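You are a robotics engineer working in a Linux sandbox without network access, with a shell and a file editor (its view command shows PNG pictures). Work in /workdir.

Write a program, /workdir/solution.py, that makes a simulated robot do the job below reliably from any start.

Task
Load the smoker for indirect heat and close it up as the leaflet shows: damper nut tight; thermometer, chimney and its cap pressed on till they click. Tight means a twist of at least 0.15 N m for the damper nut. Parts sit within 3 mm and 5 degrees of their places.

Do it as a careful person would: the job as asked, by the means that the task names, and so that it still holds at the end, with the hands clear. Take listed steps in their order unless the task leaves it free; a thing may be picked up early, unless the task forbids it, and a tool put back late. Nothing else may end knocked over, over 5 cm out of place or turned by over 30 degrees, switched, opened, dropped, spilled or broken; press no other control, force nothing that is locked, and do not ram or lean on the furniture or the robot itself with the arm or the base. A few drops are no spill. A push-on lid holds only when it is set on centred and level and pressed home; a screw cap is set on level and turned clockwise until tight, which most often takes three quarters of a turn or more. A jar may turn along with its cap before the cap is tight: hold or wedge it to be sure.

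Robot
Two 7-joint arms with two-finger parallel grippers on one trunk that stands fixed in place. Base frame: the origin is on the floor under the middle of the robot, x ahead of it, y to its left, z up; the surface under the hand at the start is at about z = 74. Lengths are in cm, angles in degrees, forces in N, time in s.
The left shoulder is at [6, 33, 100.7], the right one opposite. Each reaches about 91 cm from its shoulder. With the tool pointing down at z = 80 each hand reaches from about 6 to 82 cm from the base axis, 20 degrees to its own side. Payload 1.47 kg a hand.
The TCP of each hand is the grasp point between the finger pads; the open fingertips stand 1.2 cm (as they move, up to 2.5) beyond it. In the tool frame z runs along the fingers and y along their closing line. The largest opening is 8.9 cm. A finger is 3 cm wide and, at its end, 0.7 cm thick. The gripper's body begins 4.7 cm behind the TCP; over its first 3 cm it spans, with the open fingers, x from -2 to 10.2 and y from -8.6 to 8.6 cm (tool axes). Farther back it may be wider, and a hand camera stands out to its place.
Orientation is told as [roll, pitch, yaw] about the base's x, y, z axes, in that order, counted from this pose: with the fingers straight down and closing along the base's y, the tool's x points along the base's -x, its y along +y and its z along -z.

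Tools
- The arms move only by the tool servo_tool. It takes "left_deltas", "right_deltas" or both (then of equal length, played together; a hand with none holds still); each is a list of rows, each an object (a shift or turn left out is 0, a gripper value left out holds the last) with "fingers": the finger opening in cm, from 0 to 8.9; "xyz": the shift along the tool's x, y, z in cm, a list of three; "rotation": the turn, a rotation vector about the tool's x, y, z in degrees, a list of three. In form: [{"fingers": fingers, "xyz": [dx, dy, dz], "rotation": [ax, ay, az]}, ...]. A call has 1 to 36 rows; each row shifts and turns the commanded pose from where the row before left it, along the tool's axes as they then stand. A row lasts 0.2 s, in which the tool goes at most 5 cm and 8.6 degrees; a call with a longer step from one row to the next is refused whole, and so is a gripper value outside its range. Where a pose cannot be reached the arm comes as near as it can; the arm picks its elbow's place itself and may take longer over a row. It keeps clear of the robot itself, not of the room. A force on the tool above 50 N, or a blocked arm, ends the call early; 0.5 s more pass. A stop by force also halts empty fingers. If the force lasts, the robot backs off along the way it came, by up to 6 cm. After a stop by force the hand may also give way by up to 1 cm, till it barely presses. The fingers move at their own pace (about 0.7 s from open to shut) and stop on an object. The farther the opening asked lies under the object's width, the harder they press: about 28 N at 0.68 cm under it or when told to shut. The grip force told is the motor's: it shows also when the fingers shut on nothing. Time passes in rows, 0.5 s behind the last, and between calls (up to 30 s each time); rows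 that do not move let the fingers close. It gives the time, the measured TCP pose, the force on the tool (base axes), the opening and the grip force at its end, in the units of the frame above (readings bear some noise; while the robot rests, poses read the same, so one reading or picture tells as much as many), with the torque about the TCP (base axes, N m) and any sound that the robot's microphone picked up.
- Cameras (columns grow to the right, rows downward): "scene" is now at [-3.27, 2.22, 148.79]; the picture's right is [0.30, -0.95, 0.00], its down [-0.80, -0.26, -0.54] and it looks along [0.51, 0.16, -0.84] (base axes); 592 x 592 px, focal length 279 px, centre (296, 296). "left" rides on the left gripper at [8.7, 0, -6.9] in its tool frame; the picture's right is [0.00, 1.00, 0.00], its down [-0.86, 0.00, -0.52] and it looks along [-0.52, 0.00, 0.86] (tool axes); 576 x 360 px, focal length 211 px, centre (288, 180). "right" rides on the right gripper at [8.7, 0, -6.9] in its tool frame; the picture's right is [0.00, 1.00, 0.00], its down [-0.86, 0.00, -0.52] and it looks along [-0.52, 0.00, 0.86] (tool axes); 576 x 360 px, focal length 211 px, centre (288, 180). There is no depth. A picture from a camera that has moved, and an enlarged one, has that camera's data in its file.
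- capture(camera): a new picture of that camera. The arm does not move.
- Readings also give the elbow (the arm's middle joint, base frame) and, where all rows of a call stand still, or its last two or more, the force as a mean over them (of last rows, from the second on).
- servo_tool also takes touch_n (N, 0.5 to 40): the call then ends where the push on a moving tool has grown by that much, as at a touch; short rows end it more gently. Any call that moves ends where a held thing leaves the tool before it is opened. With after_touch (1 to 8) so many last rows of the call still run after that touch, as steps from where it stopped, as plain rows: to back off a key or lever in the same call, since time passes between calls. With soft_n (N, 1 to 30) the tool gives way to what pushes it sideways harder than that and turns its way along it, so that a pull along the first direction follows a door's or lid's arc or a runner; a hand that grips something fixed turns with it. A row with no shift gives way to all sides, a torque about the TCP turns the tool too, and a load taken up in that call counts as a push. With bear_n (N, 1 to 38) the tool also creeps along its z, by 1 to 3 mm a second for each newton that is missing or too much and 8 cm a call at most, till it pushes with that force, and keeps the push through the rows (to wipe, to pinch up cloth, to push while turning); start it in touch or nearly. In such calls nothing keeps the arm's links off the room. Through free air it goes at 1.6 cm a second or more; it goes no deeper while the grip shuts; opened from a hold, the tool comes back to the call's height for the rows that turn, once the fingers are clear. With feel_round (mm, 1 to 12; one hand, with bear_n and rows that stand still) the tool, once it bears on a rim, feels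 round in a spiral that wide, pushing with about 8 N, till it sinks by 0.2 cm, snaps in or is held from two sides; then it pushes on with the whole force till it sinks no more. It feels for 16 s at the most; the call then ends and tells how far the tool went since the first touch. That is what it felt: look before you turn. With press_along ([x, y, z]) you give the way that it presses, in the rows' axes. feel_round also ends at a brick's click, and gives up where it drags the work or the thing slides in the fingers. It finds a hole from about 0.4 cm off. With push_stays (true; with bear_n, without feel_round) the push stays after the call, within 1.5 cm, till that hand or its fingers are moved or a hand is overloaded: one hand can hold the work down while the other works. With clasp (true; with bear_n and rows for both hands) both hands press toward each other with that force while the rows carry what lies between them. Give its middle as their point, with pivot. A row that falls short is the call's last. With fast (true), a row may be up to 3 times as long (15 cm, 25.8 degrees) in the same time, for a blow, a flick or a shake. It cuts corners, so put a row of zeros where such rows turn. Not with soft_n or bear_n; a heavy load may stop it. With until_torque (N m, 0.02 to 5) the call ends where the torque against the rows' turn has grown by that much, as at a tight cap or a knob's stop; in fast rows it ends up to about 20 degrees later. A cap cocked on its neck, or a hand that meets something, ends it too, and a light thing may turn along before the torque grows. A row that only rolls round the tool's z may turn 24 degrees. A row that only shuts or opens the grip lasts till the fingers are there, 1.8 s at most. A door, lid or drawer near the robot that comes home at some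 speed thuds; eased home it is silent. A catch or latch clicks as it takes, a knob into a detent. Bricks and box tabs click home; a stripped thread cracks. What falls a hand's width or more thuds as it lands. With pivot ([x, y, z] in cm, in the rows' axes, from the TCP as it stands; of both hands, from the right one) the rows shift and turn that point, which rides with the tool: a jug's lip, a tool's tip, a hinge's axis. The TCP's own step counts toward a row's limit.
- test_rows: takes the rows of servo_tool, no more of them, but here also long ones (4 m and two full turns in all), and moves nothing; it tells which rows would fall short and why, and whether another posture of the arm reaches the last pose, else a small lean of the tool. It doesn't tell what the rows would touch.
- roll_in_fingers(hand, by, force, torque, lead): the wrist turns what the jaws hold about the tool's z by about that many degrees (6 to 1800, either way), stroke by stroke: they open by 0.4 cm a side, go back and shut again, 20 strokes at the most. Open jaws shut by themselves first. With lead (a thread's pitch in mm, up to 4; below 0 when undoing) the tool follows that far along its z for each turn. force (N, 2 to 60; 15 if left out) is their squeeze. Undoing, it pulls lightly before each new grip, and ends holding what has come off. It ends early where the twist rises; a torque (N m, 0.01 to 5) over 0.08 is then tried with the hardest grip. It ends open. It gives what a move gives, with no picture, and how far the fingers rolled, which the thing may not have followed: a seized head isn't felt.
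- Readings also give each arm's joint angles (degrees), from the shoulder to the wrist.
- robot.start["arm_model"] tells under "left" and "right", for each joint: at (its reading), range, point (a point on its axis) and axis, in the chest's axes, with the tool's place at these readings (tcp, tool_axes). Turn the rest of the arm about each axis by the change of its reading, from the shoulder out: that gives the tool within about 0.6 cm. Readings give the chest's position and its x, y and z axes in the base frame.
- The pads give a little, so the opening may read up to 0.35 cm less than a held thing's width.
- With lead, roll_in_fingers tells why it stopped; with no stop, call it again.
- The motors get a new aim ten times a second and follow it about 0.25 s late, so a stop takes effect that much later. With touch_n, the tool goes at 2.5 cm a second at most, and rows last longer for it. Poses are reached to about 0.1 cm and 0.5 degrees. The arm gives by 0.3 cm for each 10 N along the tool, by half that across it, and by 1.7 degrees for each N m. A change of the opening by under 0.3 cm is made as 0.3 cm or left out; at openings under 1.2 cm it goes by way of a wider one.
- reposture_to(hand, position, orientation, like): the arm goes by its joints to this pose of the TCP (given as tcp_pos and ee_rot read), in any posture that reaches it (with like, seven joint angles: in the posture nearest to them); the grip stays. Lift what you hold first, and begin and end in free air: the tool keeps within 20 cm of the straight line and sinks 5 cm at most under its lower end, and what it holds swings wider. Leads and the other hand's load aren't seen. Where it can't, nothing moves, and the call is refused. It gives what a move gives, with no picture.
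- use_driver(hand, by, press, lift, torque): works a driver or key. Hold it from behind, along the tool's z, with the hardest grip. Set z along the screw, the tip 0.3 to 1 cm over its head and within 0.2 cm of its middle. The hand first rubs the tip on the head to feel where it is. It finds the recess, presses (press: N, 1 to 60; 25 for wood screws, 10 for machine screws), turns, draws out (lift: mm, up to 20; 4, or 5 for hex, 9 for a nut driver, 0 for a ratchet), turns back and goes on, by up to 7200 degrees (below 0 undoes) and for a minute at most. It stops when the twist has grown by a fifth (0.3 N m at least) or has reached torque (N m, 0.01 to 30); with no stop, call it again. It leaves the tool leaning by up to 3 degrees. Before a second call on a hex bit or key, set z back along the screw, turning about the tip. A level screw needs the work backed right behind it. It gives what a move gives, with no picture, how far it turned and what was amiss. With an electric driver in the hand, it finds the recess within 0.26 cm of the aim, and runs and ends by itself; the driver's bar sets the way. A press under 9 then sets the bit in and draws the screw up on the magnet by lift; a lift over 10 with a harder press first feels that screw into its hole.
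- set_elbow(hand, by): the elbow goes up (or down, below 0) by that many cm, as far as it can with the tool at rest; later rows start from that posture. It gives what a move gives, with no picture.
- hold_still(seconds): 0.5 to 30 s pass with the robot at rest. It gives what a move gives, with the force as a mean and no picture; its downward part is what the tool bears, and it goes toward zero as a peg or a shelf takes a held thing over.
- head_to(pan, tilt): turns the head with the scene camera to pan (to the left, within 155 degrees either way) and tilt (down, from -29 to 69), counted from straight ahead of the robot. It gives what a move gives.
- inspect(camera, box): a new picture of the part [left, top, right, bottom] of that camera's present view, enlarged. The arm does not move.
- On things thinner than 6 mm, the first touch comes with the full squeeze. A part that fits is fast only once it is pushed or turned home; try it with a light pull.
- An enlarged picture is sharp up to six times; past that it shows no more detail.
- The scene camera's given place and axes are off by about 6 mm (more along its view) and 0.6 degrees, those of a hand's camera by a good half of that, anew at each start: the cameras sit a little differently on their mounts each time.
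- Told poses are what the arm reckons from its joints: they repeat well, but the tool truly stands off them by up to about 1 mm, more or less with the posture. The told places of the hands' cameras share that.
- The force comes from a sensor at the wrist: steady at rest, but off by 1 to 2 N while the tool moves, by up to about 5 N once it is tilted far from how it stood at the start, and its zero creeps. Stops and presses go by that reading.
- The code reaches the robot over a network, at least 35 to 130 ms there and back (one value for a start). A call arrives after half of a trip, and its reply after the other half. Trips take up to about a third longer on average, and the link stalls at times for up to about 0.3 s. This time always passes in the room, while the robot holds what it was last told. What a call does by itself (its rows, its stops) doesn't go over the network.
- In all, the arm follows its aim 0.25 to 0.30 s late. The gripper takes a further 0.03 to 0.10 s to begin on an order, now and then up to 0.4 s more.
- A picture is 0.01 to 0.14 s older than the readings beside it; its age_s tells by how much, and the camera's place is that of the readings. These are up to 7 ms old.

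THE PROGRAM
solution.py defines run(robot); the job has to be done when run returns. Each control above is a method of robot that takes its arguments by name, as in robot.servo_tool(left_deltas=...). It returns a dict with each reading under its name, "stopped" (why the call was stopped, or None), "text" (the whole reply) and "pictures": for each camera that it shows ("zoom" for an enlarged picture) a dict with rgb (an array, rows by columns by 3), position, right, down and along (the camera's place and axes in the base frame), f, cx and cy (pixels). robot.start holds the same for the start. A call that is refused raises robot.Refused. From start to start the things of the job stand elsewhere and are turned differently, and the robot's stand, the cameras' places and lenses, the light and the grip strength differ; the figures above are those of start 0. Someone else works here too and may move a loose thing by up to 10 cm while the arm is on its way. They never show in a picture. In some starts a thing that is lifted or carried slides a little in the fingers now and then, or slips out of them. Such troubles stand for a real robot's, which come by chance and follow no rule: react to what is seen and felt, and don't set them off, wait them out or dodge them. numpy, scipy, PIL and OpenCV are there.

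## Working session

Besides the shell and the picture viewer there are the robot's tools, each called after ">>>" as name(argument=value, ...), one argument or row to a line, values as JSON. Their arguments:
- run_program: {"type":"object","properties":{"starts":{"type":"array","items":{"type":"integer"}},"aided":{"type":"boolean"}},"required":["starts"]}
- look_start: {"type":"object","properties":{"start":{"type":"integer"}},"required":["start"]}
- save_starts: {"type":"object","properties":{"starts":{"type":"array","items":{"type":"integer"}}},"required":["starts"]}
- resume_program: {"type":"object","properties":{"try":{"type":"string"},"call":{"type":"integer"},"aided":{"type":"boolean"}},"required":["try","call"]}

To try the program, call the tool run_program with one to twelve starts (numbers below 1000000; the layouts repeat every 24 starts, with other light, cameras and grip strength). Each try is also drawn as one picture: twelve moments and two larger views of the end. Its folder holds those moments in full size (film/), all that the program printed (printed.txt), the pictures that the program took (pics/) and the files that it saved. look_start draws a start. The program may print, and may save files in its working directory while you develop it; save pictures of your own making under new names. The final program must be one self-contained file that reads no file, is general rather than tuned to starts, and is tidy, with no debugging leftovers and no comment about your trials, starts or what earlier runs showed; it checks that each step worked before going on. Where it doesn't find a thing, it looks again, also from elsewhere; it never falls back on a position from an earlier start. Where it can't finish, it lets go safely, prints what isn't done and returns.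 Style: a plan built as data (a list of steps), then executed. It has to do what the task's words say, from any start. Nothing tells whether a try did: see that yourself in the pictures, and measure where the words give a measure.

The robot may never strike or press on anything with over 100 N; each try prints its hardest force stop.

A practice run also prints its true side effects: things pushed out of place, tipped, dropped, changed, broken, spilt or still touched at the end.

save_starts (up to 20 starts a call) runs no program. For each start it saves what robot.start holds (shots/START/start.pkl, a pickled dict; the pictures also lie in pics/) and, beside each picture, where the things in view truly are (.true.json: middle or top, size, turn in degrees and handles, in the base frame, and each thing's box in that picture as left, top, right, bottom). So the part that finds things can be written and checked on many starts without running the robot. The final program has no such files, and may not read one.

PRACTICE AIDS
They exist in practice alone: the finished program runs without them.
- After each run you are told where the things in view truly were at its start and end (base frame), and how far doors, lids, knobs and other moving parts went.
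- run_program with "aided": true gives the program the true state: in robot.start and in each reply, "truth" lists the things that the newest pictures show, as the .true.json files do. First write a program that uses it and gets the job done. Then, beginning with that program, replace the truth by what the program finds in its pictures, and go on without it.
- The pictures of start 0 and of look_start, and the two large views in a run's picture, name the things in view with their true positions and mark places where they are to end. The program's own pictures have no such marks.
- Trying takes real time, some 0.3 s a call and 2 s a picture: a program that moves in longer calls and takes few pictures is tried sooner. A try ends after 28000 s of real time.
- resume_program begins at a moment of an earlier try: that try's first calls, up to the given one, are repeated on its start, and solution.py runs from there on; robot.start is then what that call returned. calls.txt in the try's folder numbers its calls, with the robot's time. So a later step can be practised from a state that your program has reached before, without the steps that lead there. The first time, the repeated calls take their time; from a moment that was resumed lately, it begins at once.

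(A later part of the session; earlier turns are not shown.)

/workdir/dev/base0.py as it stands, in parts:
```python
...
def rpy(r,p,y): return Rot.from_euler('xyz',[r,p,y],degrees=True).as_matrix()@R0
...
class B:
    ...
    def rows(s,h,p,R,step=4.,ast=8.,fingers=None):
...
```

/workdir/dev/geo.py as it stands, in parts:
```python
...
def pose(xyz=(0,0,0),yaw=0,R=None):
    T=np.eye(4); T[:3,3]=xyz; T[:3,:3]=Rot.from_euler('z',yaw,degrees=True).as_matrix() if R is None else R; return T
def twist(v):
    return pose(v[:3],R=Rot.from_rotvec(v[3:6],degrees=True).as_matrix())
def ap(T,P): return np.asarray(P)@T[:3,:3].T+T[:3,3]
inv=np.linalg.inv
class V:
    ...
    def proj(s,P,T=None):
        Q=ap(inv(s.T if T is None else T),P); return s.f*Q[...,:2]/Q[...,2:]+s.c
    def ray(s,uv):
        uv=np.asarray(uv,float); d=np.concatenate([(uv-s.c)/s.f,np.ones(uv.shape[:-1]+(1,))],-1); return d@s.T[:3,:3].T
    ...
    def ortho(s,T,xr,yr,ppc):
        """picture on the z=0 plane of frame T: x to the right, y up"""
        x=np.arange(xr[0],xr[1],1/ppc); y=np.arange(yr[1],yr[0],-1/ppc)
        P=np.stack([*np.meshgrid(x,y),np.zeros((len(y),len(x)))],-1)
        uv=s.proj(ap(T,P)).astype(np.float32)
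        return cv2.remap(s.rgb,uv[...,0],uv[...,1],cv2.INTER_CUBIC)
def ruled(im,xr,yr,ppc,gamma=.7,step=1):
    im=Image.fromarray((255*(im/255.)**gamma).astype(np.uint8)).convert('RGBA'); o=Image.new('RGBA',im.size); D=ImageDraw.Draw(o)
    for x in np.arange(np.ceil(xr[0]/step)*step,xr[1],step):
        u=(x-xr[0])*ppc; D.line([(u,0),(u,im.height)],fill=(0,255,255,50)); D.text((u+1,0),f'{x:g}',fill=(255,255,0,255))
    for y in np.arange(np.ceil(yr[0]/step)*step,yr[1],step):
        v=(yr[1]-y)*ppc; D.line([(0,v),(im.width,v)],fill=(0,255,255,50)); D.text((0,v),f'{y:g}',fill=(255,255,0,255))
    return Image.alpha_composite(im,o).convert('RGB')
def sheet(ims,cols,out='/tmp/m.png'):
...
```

>>> run_program(
  starts=[0],
)

```text
start 0: the program ran to its end; ended at 186 s after 280 calls; force stops 0; side effects: none; picture: runs/008_start0/film.png
truly, at the start (base frame, cm): smoker firebox middle [50.5, 10.6, 80.1], turned -90.0 degrees; charcoal basket middle [30.1, 60.4, 77.0], turned -84.0 degrees; charcoal briquette middle [36.4, 35.7, 75.4], turned -76.0 degrees; charcoal briquette middle [29.2, 33.8, 75.4], turned 15.0 degrees; charcoal briquette middle [26.5, 27.4, 75.4], turned 84.0 degrees; charcoal briquette middle [68.2, 41.5, 75.4], turned -95.0 degrees; charcoal briquette middle [36.8, 28.1, 75.4], turned -90.0 degrees; charcoal briquette middle [36.6, 18.4, 75.4], turned -114.0 degrees; hickory stick middle [29.8, 8.1, 75.2], turned 1.0 degrees; hickory stick middle [36.8, 8.7, 75.2], turned 4.0 degrees; heat baffle middle [36.2, -7.3, 77.2], turned 4.0 degrees; drip pan middle [32.9, -25.1, 76.1], turned -1.0 degrees; cooking grate middle [49.3, -21.7, 75.9], turned -89.0 degrees; peppered brisket piece middle [29.0, -7.7,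 76.0], turned 11.0 degrees; smoker lid middle [52.2, 44.9, 79.2], turned -93.0 degrees; vent damper middle [75.8, -7.5, 74.4], turned -65.0 degrees
truly, at the end (base frame, cm): smoker firebox middle [50.5, 10.6, 80.1], turned -90.0 degrees; charcoal basket middle [30.1, 60.4, 77.0], turned -84.0 degrees; charcoal briquette middle [36.4, 35.7, 75.4], turned -76.0 degrees; charcoal briquette middle [29.2, 33.8, 75.4], turned 15.0 degrees; charcoal briquette middle [26.5, 27.4, 75.4], turned 84.0 degrees; charcoal briquette middle [68.2, 41.5, 75.4], turned -95.0 degrees; charcoal briquette middle [36.8, 28.1, 75.4], turned -90.0 degrees; charcoal briquette middle [36.6, 18.4, 75.4], turned -114.0 degrees; hickory stick middle [29.8, 8.1, 75.2], turned 1.0 degrees; hickory stick middle [36.8, 8.7, 75.2], turned 4.0 degrees; heat baffle middle [36.2, -7.3, 77.2], turned 4.0 degrees; drip pan middle [32.9, -25.1, 76.1], turned -1.0 degrees; cooking grate middle [49.3, -21.7, 75.9], turned -89.0 degrees; peppered brisket piece middle [29.0, -7.7, 76.0], turned 11.0 degrees; smoker lid middle [52.2, 44.9, 79.2], turned -93.0 degrees; vent damper middle [75.8, -7.5, 74.4], turned -65.0 degrees
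```

```bash
cd /workdir; awk '{print $1,$2,$0}' runs/008_start0/log.txt | grep -o 'err.*J' | awk 'NR%4==1' | head -12; python3 - <<'E'
import sys; sys.path.insert(0,'dev')
from geo import *
d='runs/008_start0/'
ims=[Image.open(d+n+'.png') for n in ['Lb0c0z','Lb2c3z','Lb4g1z','Lb2g0z','Ll2sz','Ll2tz','Ll2cz','Lq1z','Lp0z','Ru0z','Rn0z','Rgh2z']]
ims=[(255*(np.asarray(i)/255.)**.6).astype(np.uint8) for i in ims]
sheet(ims,3)
E
```

```text
err [ 0.01 -0.02  0.01] [-0.1 -0.1 -0.1] J
err [ 0.02 -0.01  0.01] [ 0.1 -0.2  0. ] J
err [ 0.01 -0.    0.  ] [ 0.1 -0.3  0. ] J
err [ 0.06  0.06 -0.04] [-0.02  0.1  -0.1 ] J
err [-0.01 -0.02  0.01] [ 0.25  0.1  -0.3 ] J
err [0.   0.12 0.01] [ 0.18 -0.1  -0.3 ] J
err [0.1  0.04 0.12] [-0.2 -0.   0.3] J
err [-1.66  0.43 -0.16] [  0.58   0.47 -15.  ] J
err [ 0.05 -0.02 -0.02] [-0.11  0.   -0.2 ] J
```

View /tmp/m.png

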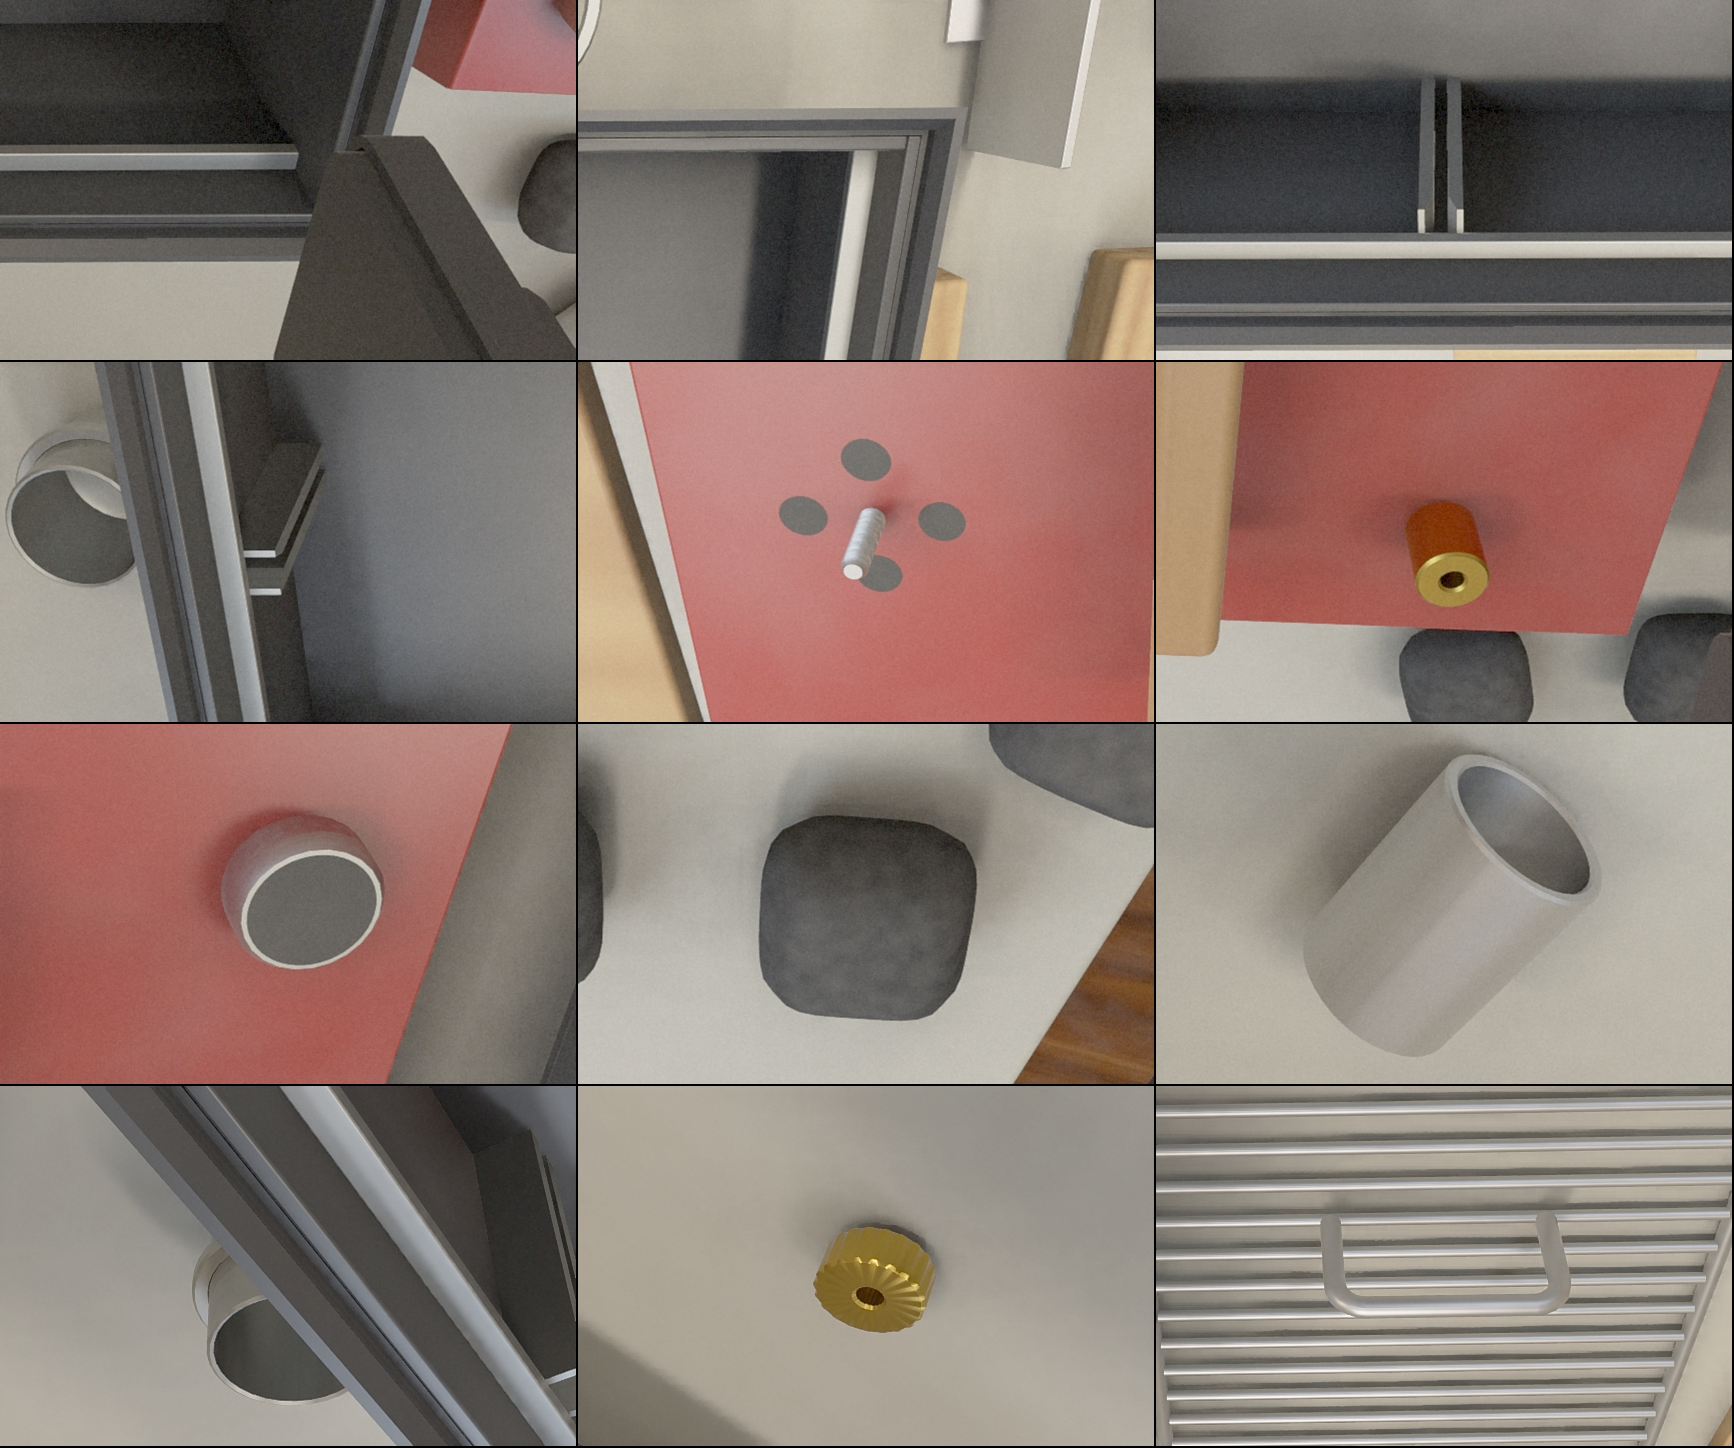

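```bash
cd /workdir; cat > dev/fit.py <<'E'
from geo import *
from scipy.ndimage import gaussian_filter1d
def box(x0,x1,y0,y1,z0,z1): return np.array([[x,y,z] for x in(x0,x1) for y in(y0,y1) for z in(z0,z1)],float)
def rect(hx,hy,z,cx=0,cy=0): return np.array([[cx+a*hx,cy+b*hy,z] for a in(-1,1) for b in(-1,1)],float)
def lathe(prof,x=0,y=0,n=32,ph=0):
    a=np.arange(n)*2*np.pi/n+np.radians(ph)
    return np.vstack([np.c_[x+r*np.cos(a),y+r*np.sin(a),np.full(n,z)] for r,z in prof])
def cyl(r,z0,z1,x=0,y=0,n=32,ph=0): return lathe([(r,z0),(r,z1)],x,y,n,ph)
def dot(r,z,x=0,y=0): return lathe([(r,z),(r*.5,z-.01)],x,y,24)
class Shape:
    def __init__(s,solids,spacing=.4,crease=38):
        s.V=np.vstack(solids); s.planes=[]; rows=[]; off=0
        for k,v in enumerate(solids):
            h=ConvexHull(v); eq=h.equations
            s.planes.append(eq[np.unique(np.round(eq,4),axis=0,return_index=True)[1]])
            for i,(tri,nb) in enumerate(zip(h.simplices,h.neighbors)):
                for c in range(3):
                    j=nb[c]; cos=eq[i,:3]@eq[j,:3]
                    if j<i or cos>.99995: continue
                    a,b=np.delete(tri,c); n=max(1,round(np.linalg.norm(v[a]-v[b])/spacing))
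                    for q in range(n): rows.append([a+off,b+off,(q+.5)/n,*eq[i,:3],*eq[j,:3],cos<np.cos(np.radians(crease)),k])
            off+=len(v)
        r=np.array(rows); s.ia=r[:,0].astype(int); s.ib=r[:,1].astype(int); s.fr=r[:,2:3]; s.n1=r[:,3:6]; s.n2=r[:,6:9]; s.sharp=r[:,9]>0; s.sol=r[:,10].astype(int)
        s.P=s.pts(s.V); D=s.V[s.ib]-s.V[s.ia]; s.D=D/np.linalg.norm(D,axis=1,keepdims=True)
    def pts(s,V,idx=slice(None)): return V[s.ia[idx]]*(1-s.fr[idx])+V[s.ib[idx]]*s.fr[idx]
    def hides(s,P,eye,eps=.02):
        out=np.zeros(len(P),bool)
        for pl in s.planes:
            a=P@pl[:,:3].T+pl[:,3]+eps; b=pl[:,:3]@eye+pl[:,3]+eps
            with np.errstate(all='ignore'): t=a/(a-b)
            lo=np.where(a>0,np.where(b>=0,9,t),0).max(1); hi=np.where((a<=0)&(b>0),t,1).min(1)
            out|=lo<hi
        return out
    def visible(s,eye):
        v=eye-s.P; f1=(v*s.n1).sum(1)>0; f2=(v*s.n2).sum(1)>0
        idx=np.flatnonzero((f1!=f2)|(s.sharp&f1&f2))
        return idx[~s.hides(s.P[idx],eye)]
def match(v,P,D,T,reach,sig=1.0):
    uv=v.proj(P,T); t=v.proj(P+.01*D,T)-uv; t/=np.linalg.norm(t,axis=1,keepdims=True)+1e-9; n=np.c_[-t[:,1],t[:,0]]
    L=int(reach+4); s=np.arange(-L,L+.1,.5)
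    G=(uv[:,None,None]+s[None,:,None,None]*n[:,None,None]+np.array([-2,-1,0,1,2.])[None,None,:,None]*t[:,None,None]).astype(np.float32).reshape(len(P),-1,2)
    prof=cv2.remap(np.sqrt(v.img)*16,G[...,0],G[...,1],cv2.INTER_LINEAR,borderMode=cv2.BORDER_REPLICATE).reshape(len(P),len(s),5,3).mean(2)
    g=np.linalg.norm(gaussian_filter1d(prof,2*sig,axis=1,order=1),axis=2)*2
    pk=np.zeros_like(g,bool); pk[:,1:-1]=(g[:,1:-1]>g[:,:-2])&(g[:,1:-1]>=g[:,2:])
    sc=pk*g/(g+4)*np.exp(-.5*(s/(reach*.6))**2)*(abs(s)<=reach)
    i=np.clip(sc.argmax(1),1,len(s)-2); k=np.arange(len(P))
    a,b,c=g[k,i-1],g[k,i],g[k,i+1]; o=s[i]+.5*np.clip(.5*(a-c)/(a-2*b+c-1e-9),-1,1)
    H,W=v.rgb.shape[:2]; ins=(uv[:,0]>3)&(uv[:,0]<W-4)&(uv[:,1]>3)&(uv[:,1]<H-4)
    return uv+o[:,None]*n,n,(sc.max(1)>0)*b**2/(b**2+9)*ins,ins
def solve(items,par,free,deltas,reaches=(.5,.3,.2,.12,.08,.06),prior=None,per_view=0,verbose=True):
    """items: [(model(par)->solids, pose(par)->T, views, spacing)]; par: dict; camera deltas are par['L0'..'L5'] / 'R0'.."""
    par=dict(par); free=list(free)
    for h in 'LR':
        for i in range(6): par.setdefault(f'{h}{i}',deltas[h][i])
    def camT(v,p):
        T=v.told@twist([p[v.hand[0].upper()+str(i)] for i in range(6)])
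        if v.key+'0' in p: T=pose([p[v.key+str(i)] for i in range(3)])@T
        return T
    for _,_,vs,_ in items:
        for v in vs:
            v.key='v'+str(np.round(v.told[:3,3],0))
            if per_view and v.key+'0' not in par:
                for i in range(3): par[v.key+str(i)]=0.; free.append(v.key+str(i))
    for reach in reaches:
        obs=[]
        for m,(mod,po,vs,sp) in enumerate(items):
            S=Shape(mod(par),sp); T=po(par)
            for v in vs:
                C=camT(v,par); idx=S.visible(ap(inv(T),C[:3,3])); P=ap(T,S.P[idx]); z=ap(inv(C),P)[:,2]
                q,n,w,ins=match(v,P,S.D[idx]@T[:3,:3].T,C,max(reach*v.f/np.median(z),1.5)); k=w>.1
                if k.any(): obs.append((m,S,v,idx[k],q[k],n[k],w[k],z[k]/v.f))
        def res(p):
            Vs=[np.vstack(it[0](p)) for it in items]; Ts=[it[1](p) for it in items]
            return np.concatenate([((v.proj(ap(Ts[m],S.pts(Vs[m],idx)),camT(v,p))-q)*n).sum(1)*sc for m,S,v,idx,q,n,w,sc in obs])
        W=np.concatenate([o[6] for o in obs]); r0=res(par)
        J=np.stack([(res({**par,k:par[k]+.002})-r0)/.002 for k in free],1)
        x=np.zeros(len(free)); lam=np.array([1/per_view**2*.02**2*20 if k.startswith('v[') else 0 for k in free]); cur=np.array([par[k] for k in free])
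        for it in range(8):
            r=r0+J@x; w=W/(1+(r/(reach*.3))**2)**2
            x=-np.linalg.solve(J.T@(J*w[:,None])+np.diag(lam+.02),J.T@(w*r0)+lam*cur)
        for k,d in zip(free,x): par[k]+=d
    if verbose: print('n',len(r),'med',np.median(abs(r)).round(4),' '.join(f'{k}={par[k]:.2f}' for k in free if not k.startswith('v[')))
    for _,_,vs,_ in items:
        for v in vs: v.T=camT(v,par)
    return par
def overlay(v,shapes,gamma=.6,scale=1,crop=None):
    im=cv2.resize((255*(v.rgb/255.)**gamma).astype(np.uint8),None,fx=scale,fy=scale,interpolation=cv2.INTER_CUBIC); allp=[]
    for S,T in shapes:
        idx=S.visible(ap(inv(T),v.T[:3,3])); uv=(v.proj(ap(T,S.P[idx]))+.5)*scale-.5; allp.append(uv)
        for u in uv:
            if abs(u).max()<5000: cv2.circle(im,tuple(np.round(u*16).astype(int)),10,(0,255,0),-1,cv2.LINE_AA,4)
    if crop:
        uv=np.vstack(allp); a=np.maximum(uv.min(0)-crop,0).astype(int); b=(uv.max(0)+crop).astype(int); im=im[a[1]:b[1],a[0]:b[0]]
    return im
def tri(views,uvs):
    A=np.zeros((3,3)); b=np.zeros(3)
    for v,uv in zip(views,uvs):
        d=v.ray(uv); d/=np.linalg.norm(d); M=np.eye(3)-np.outer(d,d); A+=M; b+=M@v.T[:3,3]
    return np.linalg.solve(A,b)
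E
python3 - <<'E'
import sys; sys.path.insert(0,'dev')
from fit import *
d='runs/008_start0/'
ims=[]
for n,z in (('Ll5z',80.4),('Ll2z',80.4)):
    v=V(d+n+'.pkl'); ims.append(ruled(v.ortho(pose([52.2,44.9,z],-93),(-15,15),(-10,10),28),(-15,15),(-10,10),28))
sheet(ims,2)
E
```

```text
(no output)
```

View /tmp/m.png

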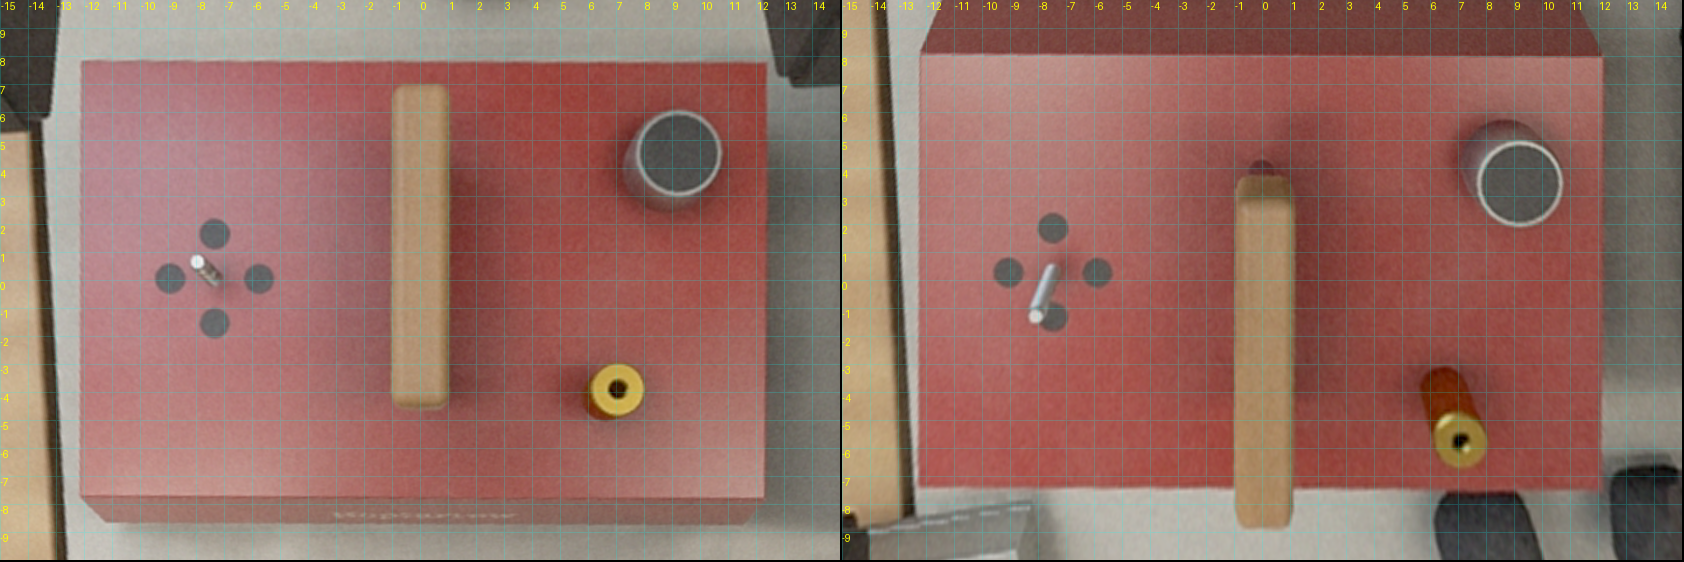

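```bash
cd /workdir; cat > dev/m_lid.py <<'E'
from fit import *
import glob,json
d='runs/008_start0/'
def lid(p):
    H=p['H']
    S=[np.vstack([rect(p['bx'],p['by'],0),rect(p['tx'],p['ty'],H)])]
    S+=[dot(p['hr'],H+.03,p['sx']+a*p['hd'],b*p['hd']) for a,b in((1,0),(-1,0),(0,1),(0,-1))]
    S+=[lathe([(p['sr'],H),(p['sr'],H+p['sh']-.08),(p['sr']-.08,H+p['sh'])],p['sx'],0,16)]
    S+=[lathe([(p['kr'],H),(p['kr'],H+p['kh']-.06),(p['kr']-.06,H+p['kh'])],p['kx'],p['ky']),dot(p['ki'],H+p['kh']+.03,p['kx'],p['ky'])]
    S+=[lathe([(p['cr'],H),(p['cr'],H+p['ch']-.15),(p['cr2'],H+p['ch'])],p['cx'],p['cy']),dot(p['ci'],H+p['ch']+.03,p['cx'],p['cy'])]
    S+=[box(-p['gx'],p['gx'],-p['gy'],p['gy'],p['g0'],p['g1'])]
    return S
lv=[V(f) for f in sorted(glob.glob(d+'Ll*z.pkl'))]
par=dict(x=52.2,y=44.9,yaw=-93,z=74,H=6.4,bx=13.5,by=9,tx=12.3,ty=7.8,hr=.55,sx=-7.5,hd=1.6,sr=.3,sh=2.2,kr=.9,kh=2.2,kx=6.5,ky=-4,ki=.35,cr=1.65,cr2=1.5,ch=1.4,cx=8.6,cy=4,ci=1.35,gx=.9,gy=5,g0=8.8,g1=10.4)
po=lambda p:pose([p['x'],p['y'],p['z']],p['yaw'])
D={'L':[0]*6,'R':[0]*6}
if __name__=='__main__':
    par=solve([(lid,po,lv,.3)],par,['x','y','yaw','H','tx','ty']+[f'L{i}' for i in range(6)],D,(.6,.5,.4,.3))
    fr=[k for k in par if k not in('z','bx','by') and not k.startswith('R')]
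    par=solve([(lid,po,lv,.3)],par,fr,D)
    par=solve([(lid,po,lv,.3)],par,fr+['bx','by'],D,(.1,.06,.05),per_view=.06)
    for k in par:
        if k.startswith('v[') and k.endswith('0'): print(k,[round(par[k[:-1]+str(i)],3) for i in range(3)])
    S=Shape(lid(par),.3)
    sheet([overlay(v,[(S,po(par))]) for v in lv if any(n in v.name for n in('Ll4z','Ll4s','Ll4c','Ll4t','Ll0z','Ll2z'))],3)
E
cd /workdir; time python3 dev/m_lid.py
```

```text
n 8698 med 0.0389 x=52.31 y=44.86 yaw=-93.56 H=6.21 tx=12.36 ty=7.86 L0=0.09 L1=0.01 L2=-0.05 L3=-0.03 L4=-0.06 L5=0.30
n 7957 med 0.0202 x=52.31 y=44.86 yaw=-93.81 H=6.24 tx=12.35 ty=7.85 hr=0.54 sx=-7.49 hd=1.60 sr=0.29 sh=2.09 kr=0.90 kh=1.98 kx=6.58 ky=-4.20 ki=0.28 cr=1.59 cr2=1.36 ch=1.35 cx=8.76 cy=4.00 ci=1.34 gx=0.83 gy=4.89 g0=8.83 g1=10.29 L0=0.10 L1=0.05 L2=-0.05 L3=0.02 L4=-0.08 L5=0.58
n 8005 med 0.0143 x=52.31 y=44.87 yaw=-93.45 H=6.17 tx=12.51 ty=7.95 hr=0.55 sx=-7.59 hd=1.62 sr=0.29 sh=2.13 kr=0.91 kh=2.02 kx=6.68 ky=-4.25 ki=0.28 cr=1.61 cr2=1.36 ch=1.33 cx=8.90 cy=4.05 ci=1.36 gx=0.86 gy=4.97 g0=8.82 g1=10.24 L0=0.03 L1=-0.02 L2=-0.38 L3=-0.03 L4=0.05 L5=0.25 bx=13.68 by=9.12
v[ 39.  59. 103.]0 [np.float64(-0.024), np.float64(0.01), np.float64(-0.039)]
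v[ 52.  60. 106.]0 [np.float64(0.009), np.float64(0.004), np.float64(-0.038)]
v[ 69.  45. 105.]0 [np.float64(-0.006), np.float64(-0.013), np.float64(0.028)]
v[ 52.  26. 103.]0 [np.float64(0.002), np.float64(0.015), np.float64(0.022)]
v[36. 29. 99.]0 [np.float64(-0.0), np.float64(-0.024), np.float64(0.015)]
v[ 44.  45. 109.]0 [np.float64(0.019), np.float64(0.007), np.float64(0.001)]
real	0m7.499s
user	0m8.610s
sys	0m0.318s
```

View /tmp/m.png

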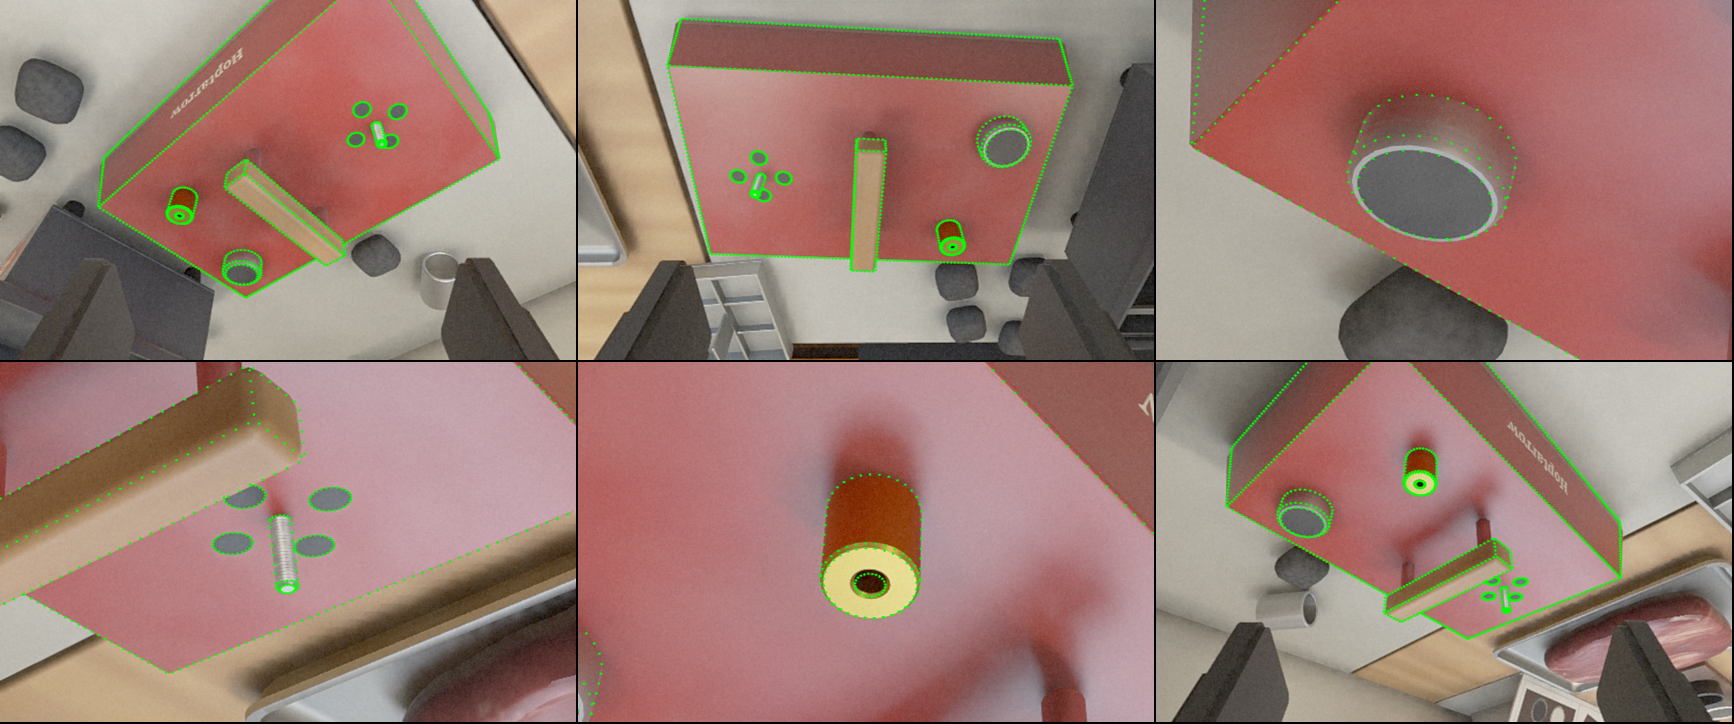

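```bash
cd /workdir; python3 - <<'E'
import re
s=open('dev/fit.py').read()
s=s.replace("T=pose([p[v.key+str(i)] for i in range(3)])@T","T=T@twist([p[v.key+str(i)] for i in range(6)])").replace("for i in range(3): par[v.key","for i in range(6): par[v.key")
s=s.replace("1/per_view**2*.02**2*20 if","1/per_view**2*.02**2*20*(1 if k[-1] in '012' else .3) if")
open('dev/fit.py','w').write(s)
E
cat > /tmp/t.py <<'E'
import sys; sys.path.insert(0,'dev')
from m_lid import *
par.update(x=52.3,yaw=-93.4,H=6.2,tx=12.3,ty=7.8,sh=2.1,kh=2,kx=6.6,ky=-4.2,ki=.28,cr=1.6,cr2=1.45,ch=1.3,cx=8.8,gx=.85,gy=4.9,g1=10.3)
fr=[k for k in par if k not in('z','bx','by')]+[f'L{i}' for i in range(6)]
par=solve([(lid,po,lv,.3)],par,fr,D,(.3,.2,.15,.1,.1))
par=solve([(lid,po,lv,.3)],par,fr,D,(.15,.1,.06,.05),per_view=.06)
for k in par:
    if k.startswith('v[') and k.endswith('0'): print(k,np.round([par[k[:-1]+str(i)] for i in range(6)],2))
S=Shape(lid(par),.3); T=po(par)
import itertools
ims=[]
for v in lv:
    idx=S.visible(ap(inv(T),v.T[:3,3])); P=ap(T,S.P[idx]); q,n,w,ins=match(v,P,S.D[idx]@T[:3,:3].T,v.T,3); r=((q-v.proj(P))*n).sum(1)
    print(v.name[-9:],round(v.f),np.median(abs(r[w>.5])).round(2),end='; ')
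    if v.name[-6] in '0245':
        im=v.rgb.copy()
        for a,b,c,ww in zip(q,n,r,w):
            if ww>.5: cv2.line(im,tuple(a.astype(int)),tuple((a+b*c*20).astype(int)),(0,255,0))
        ims.append(im)
sheet(ims,2)
E
python3 /tmp/t.py
```

```text
n 8406 med 0.0209 x=52.31 y=44.86 yaw=-93.75 H=6.23 tx=12.34 ty=7.85 hr=0.54 sx=-7.49 hd=1.60 sr=0.29 sh=2.09 kr=0.89 kh=1.98 kx=6.58 ky=-4.20 ki=0.28 cr=1.59 cr2=1.47 ch=1.29 cx=8.78 cy=3.99 ci=1.33 gx=0.83 gy=4.90 g0=8.82 g1=10.29 L0=0.09 L1=0.05 L2=-0.04 L3=0.04 L4=-0.06 L5=0.53
n 8271 med 0.0131 x=52.30 y=44.89 yaw=-93.37 H=6.09 tx=12.35 ty=7.85 hr=0.54 sx=-7.50 hd=1.61 sr=0.29 sh=2.10 kr=0.90 kh=1.99 kx=6.60 ky=-4.20 ki=0.27 cr=1.59 cr2=1.46 ch=1.31 cx=8.79 cy=4.00 ci=1.35 gx=0.87 gy=4.95 g0=8.73 g1=10.08 L0=0.02 L1=-0.08 L2=0.06 L3=-0.05 L4=0.07 L5=0.18
v[ 39.  59. 103.]0 [-0.   -0.02  0.    0.07 -0.    0.02]
v[ 52.  60. 106.]0 [ 0.   -0.    0.02  0.06 -0.01 -0.  ]
v[ 69.  45. 105.]0 [ 0.    0.01 -0.02 -0.04 -0.02 -0.03]
v[ 52.  26. 103.]0 [-0.    0.01  0.   -0.06  0.   -0.  ]
v[36. 29. 99.]0 [-0.   -0.01 -0.02 -0.02  0.    0.01]
v[ 44.  45. 109.]0 [ 0.01  0.02  0.01 -0.02  0.03  0.  ]
Ll0cz.pkl 1269 0.26; Ll0sz.pkl 1269 0.35; Ll0tz.pkl 1269 0.42; /Ll0z.pkl 414 0.31; Ll1cz.pkl 1269 0.45; Ll1sz.pkl 1269 0.44; Ll1tz.pkl 1269 0.35; /Ll1z.pkl 414 0.24; Ll2cz.pkl 1269 0.38; Ll2sz.pkl 1269 0.26; Ll2tz.pkl 1269 0.5; /Ll2z.pkl 416 0.3; Ll3cz.pkl 1269 0.45; Ll3sz.pkl 1269 0.27; Ll3tz.pkl 1269 0.27; /Ll3z.pkl 414 0.37; Ll4cz.pkl 1269 0.34; Ll4sz.pkl 1269 0.28; Ll4tz.pkl 1269 0.33; /Ll4z.pkl 414 0.26; Ll5cz.pkl 1269 0.38; Ll5sz.pkl 1269 0.45; Ll5tz.pkl 1269 0.43; /Ll5z.pkl 414 0.28; 
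```

View /tmp/m.png

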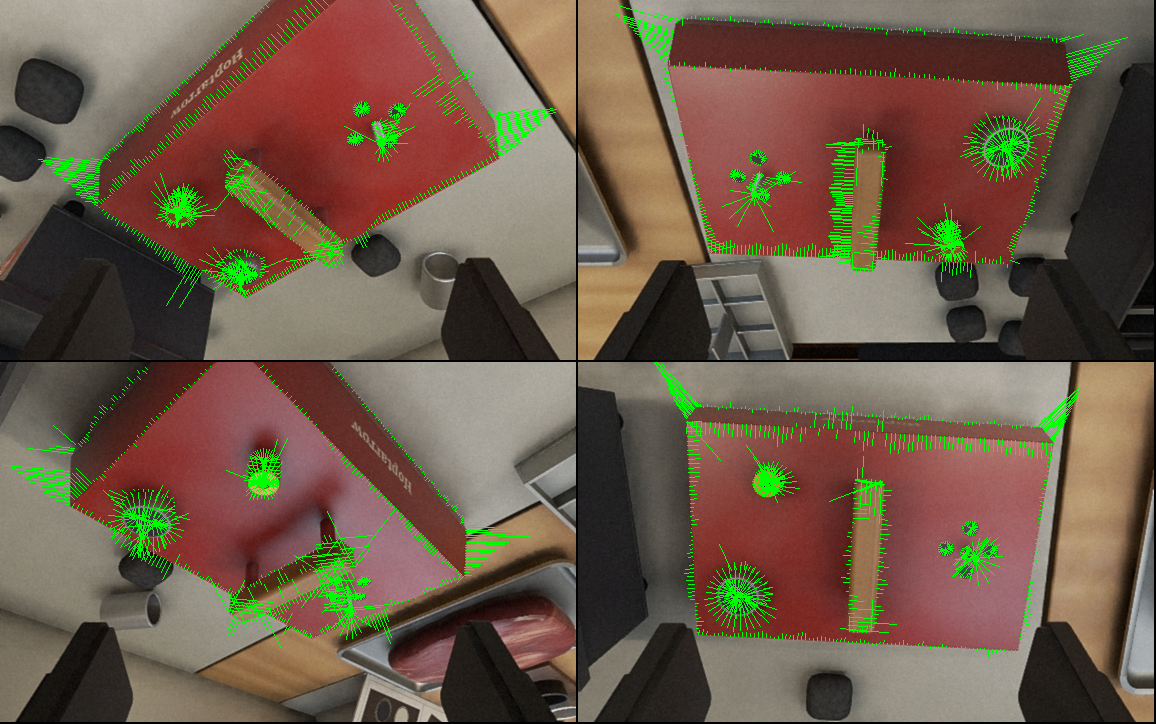

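```bash
cd /workdir; cat > /tmp/t.py <<'E'
import sys,glob; sys.path.insert(0,'dev')
from fit import *
np.set_printoptions(precision=2,suppress=True,linewidth=150)
A={'left':[],'right':[]}
for f in sorted(glob.glob('runs/008_start0/*[!z].pkl')):
    v=V(f); M=inv(v.tool)@v.told
    key=tuple(v.tool[:3,3])
    if any(a[0]==key for a in A[v.hand]): continue
    A[v.hand].append((key,M,v.tool))
for h,L in A.items():
    Ms=np.array([m for _,m,_ in L]); Rm=Rot.from_matrix(Ms[:,:3,:3]); mean=Rm.mean()
    print(h,len(L),'mean',Ms[:,:3,3].mean(0),'sd',Ms[:,:3,3].std(0),'rot',mean.as_euler('yzx',degrees=True),'sd',(mean.inv()*Rm).as_rotvec(degrees=True).std(0))
    # constant tool offset + constant base offset
    X=np.vstack([np.c_[np.eye(3),T[:3,:3].T] for _,_,T in L]); y=Ms[:,:3,3].ravel(); c=np.linalg.lstsq(X,y,rcond=None)[0]; print(c,'res',(X@c-y).reshape(-1,3).std(0))
    print(mean.as_matrix().round(4).tolist())
d='runs/006_start0/'
ims=[]
for n in ('g_8.9z','g_0z','gs_0z'):
    v=V(d+n+'.pkl'); t,e,w=v.d['tcp']['right']; T=pose(t,R=rpy(*e)); print(n,w)
    F=T@pose(R=np.array([[0,1,0],[0,0,1],[1,0,0.]]).T if n[1]=='_' else np.array([[1,0,0],[0,0,1],[0,-1,0.]]).T)
    ims.append(ruled(v.ortho(F,(-10,12),(-17,4),26),(-10,12),(-17,4),26,.5))
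sheet(ims,3)
E
python3 /tmp/t.py
```

```text
left 21 mean [ 8.67 -0.   -6.87] sd [0.02 0.02 0.02] rot [-90.01  58.84 -89.99] sd [0.06 0.07 0.04]
[ 8.67 -0.   -6.89  0.02  0.   -0.03] res [0.01 0.02 0.02]
[[-0.0001, -0.8557, -0.5174], [1.0, 0.0001, -0.0003], [0.0003, -0.5174, 0.8557]]
right 11 mean [ 8.67  0.   -6.93] sd [0.07 0.07 0.02] rot [-90.01  58.85 -90.02] sd [0.04 0.05 0.04]
[ 8.67 -0.   -6.91  0.01  0.09  0.02] res [0.02 0.02 0.01]
[[-0.0001, -0.8558, -0.5172], [1.0, -0.0002, 0.0002], [-0.0002, -0.5172, 0.8558]]
g_8.9z 8.87
g_0z 0.0
gs_0z 0.0
```

View /tmp/m.png

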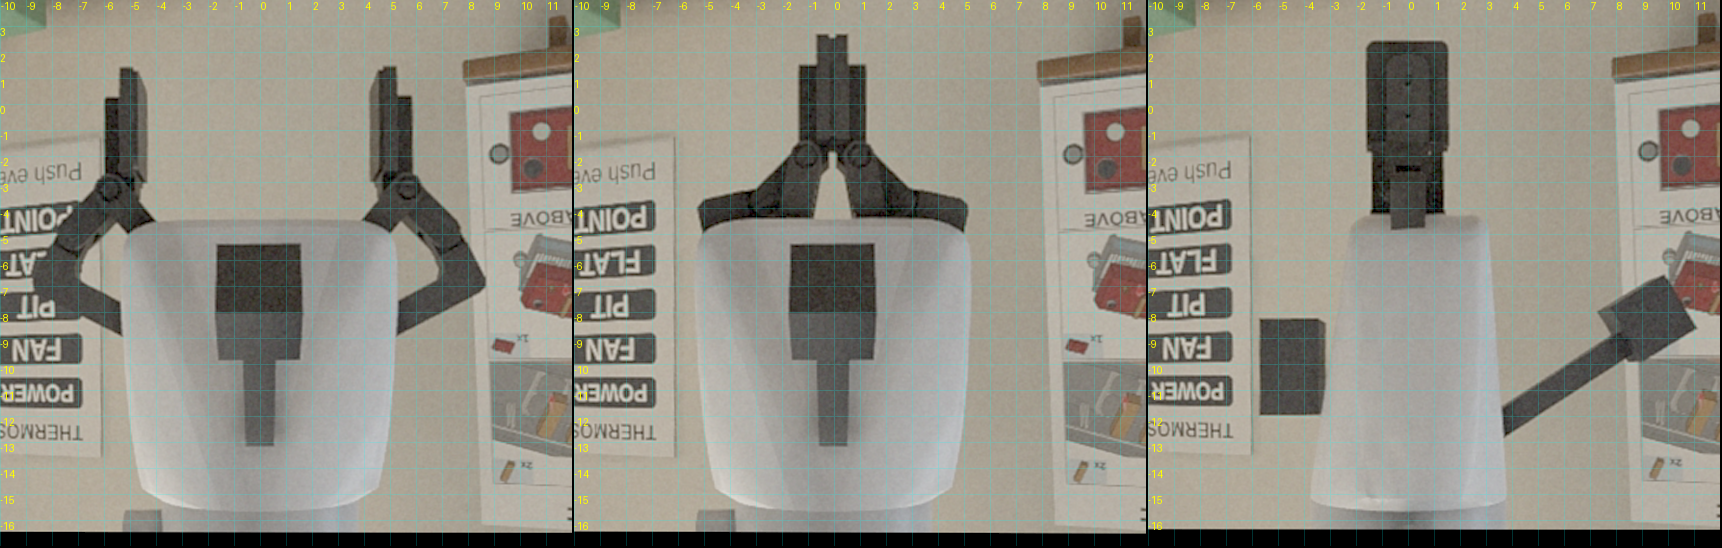

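```bash
cd /workdir
cat > /tmp/t.py <<'E'
import sys,glob; sys.path.insert(0,'dev')
from fit import *
d='runs/008_start0/'
dl=[.02,-.08,0,-.05,.07,.2]
B=pose([50.55,12.95,74],-90)
ims=[]
v=V(d+'Lb1z.pkl',dl); ims.append(ruled(v.ortho(B@pose([0,0,12.3]),(-16,20),(-11,11),24),(-16,20),(-11,11),24,.5))
# inner far wall seen from the near side
v=V(d+'Lb0z.pkl',dl); F=B@pose([0,8.55,0],R=np.array([[1,0,0],[0,0,1],[0,-1,0.]]).T); ims.append(ruled(v.ortho(F,(-16,20),(-2,14),24),(-16,20),(-2,14),24,.5))
# section through the guides
v=V(d+'Lb2g0z.pkl',dl); F=B@pose([-.5,0,0],R=np.array([[0,1,0],[0,0,1],[1,0,0.]]).T); ims.append(ruled(v.ortho(F,(3,11),(0,13),34),(3,11),(0,13),34,.45))
v=V(d+'Lb0g0z.pkl',dl); F=B@pose([0,7.0,0],R=np.array([[1,0,0],[0,0,1],[0,-1,0.]]).T); ims.append(ruled(v.ortho(F,(-3,3),(0,13),34),(-3,3),(0,13),34,.45))
v=V(d+'Lb2c3z.pkl',dl); ims.append(ruled(v.ortho(B@pose([0,0,12.3]),(10,16),(-11,-5),72),(10,16),(-11,-5),72,.45))
v=V(d+'Lb4c0z.pkl',dl); ims.append(ruled(v.ortho(B@pose([0,0,12.3]),(-15,-9),(5,11),72),(-15,-9),(5,11),72,.45))
sheet(ims[:2],2,'/tmp/a.png'); sheet(ims[2:],4,'/tmp/b.png'); sheet([Image.open('/tmp/a.png'),Image.open('/tmp/b.png')],1)
E
python3 /tmp/t.py
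```

```text
(no output)
```

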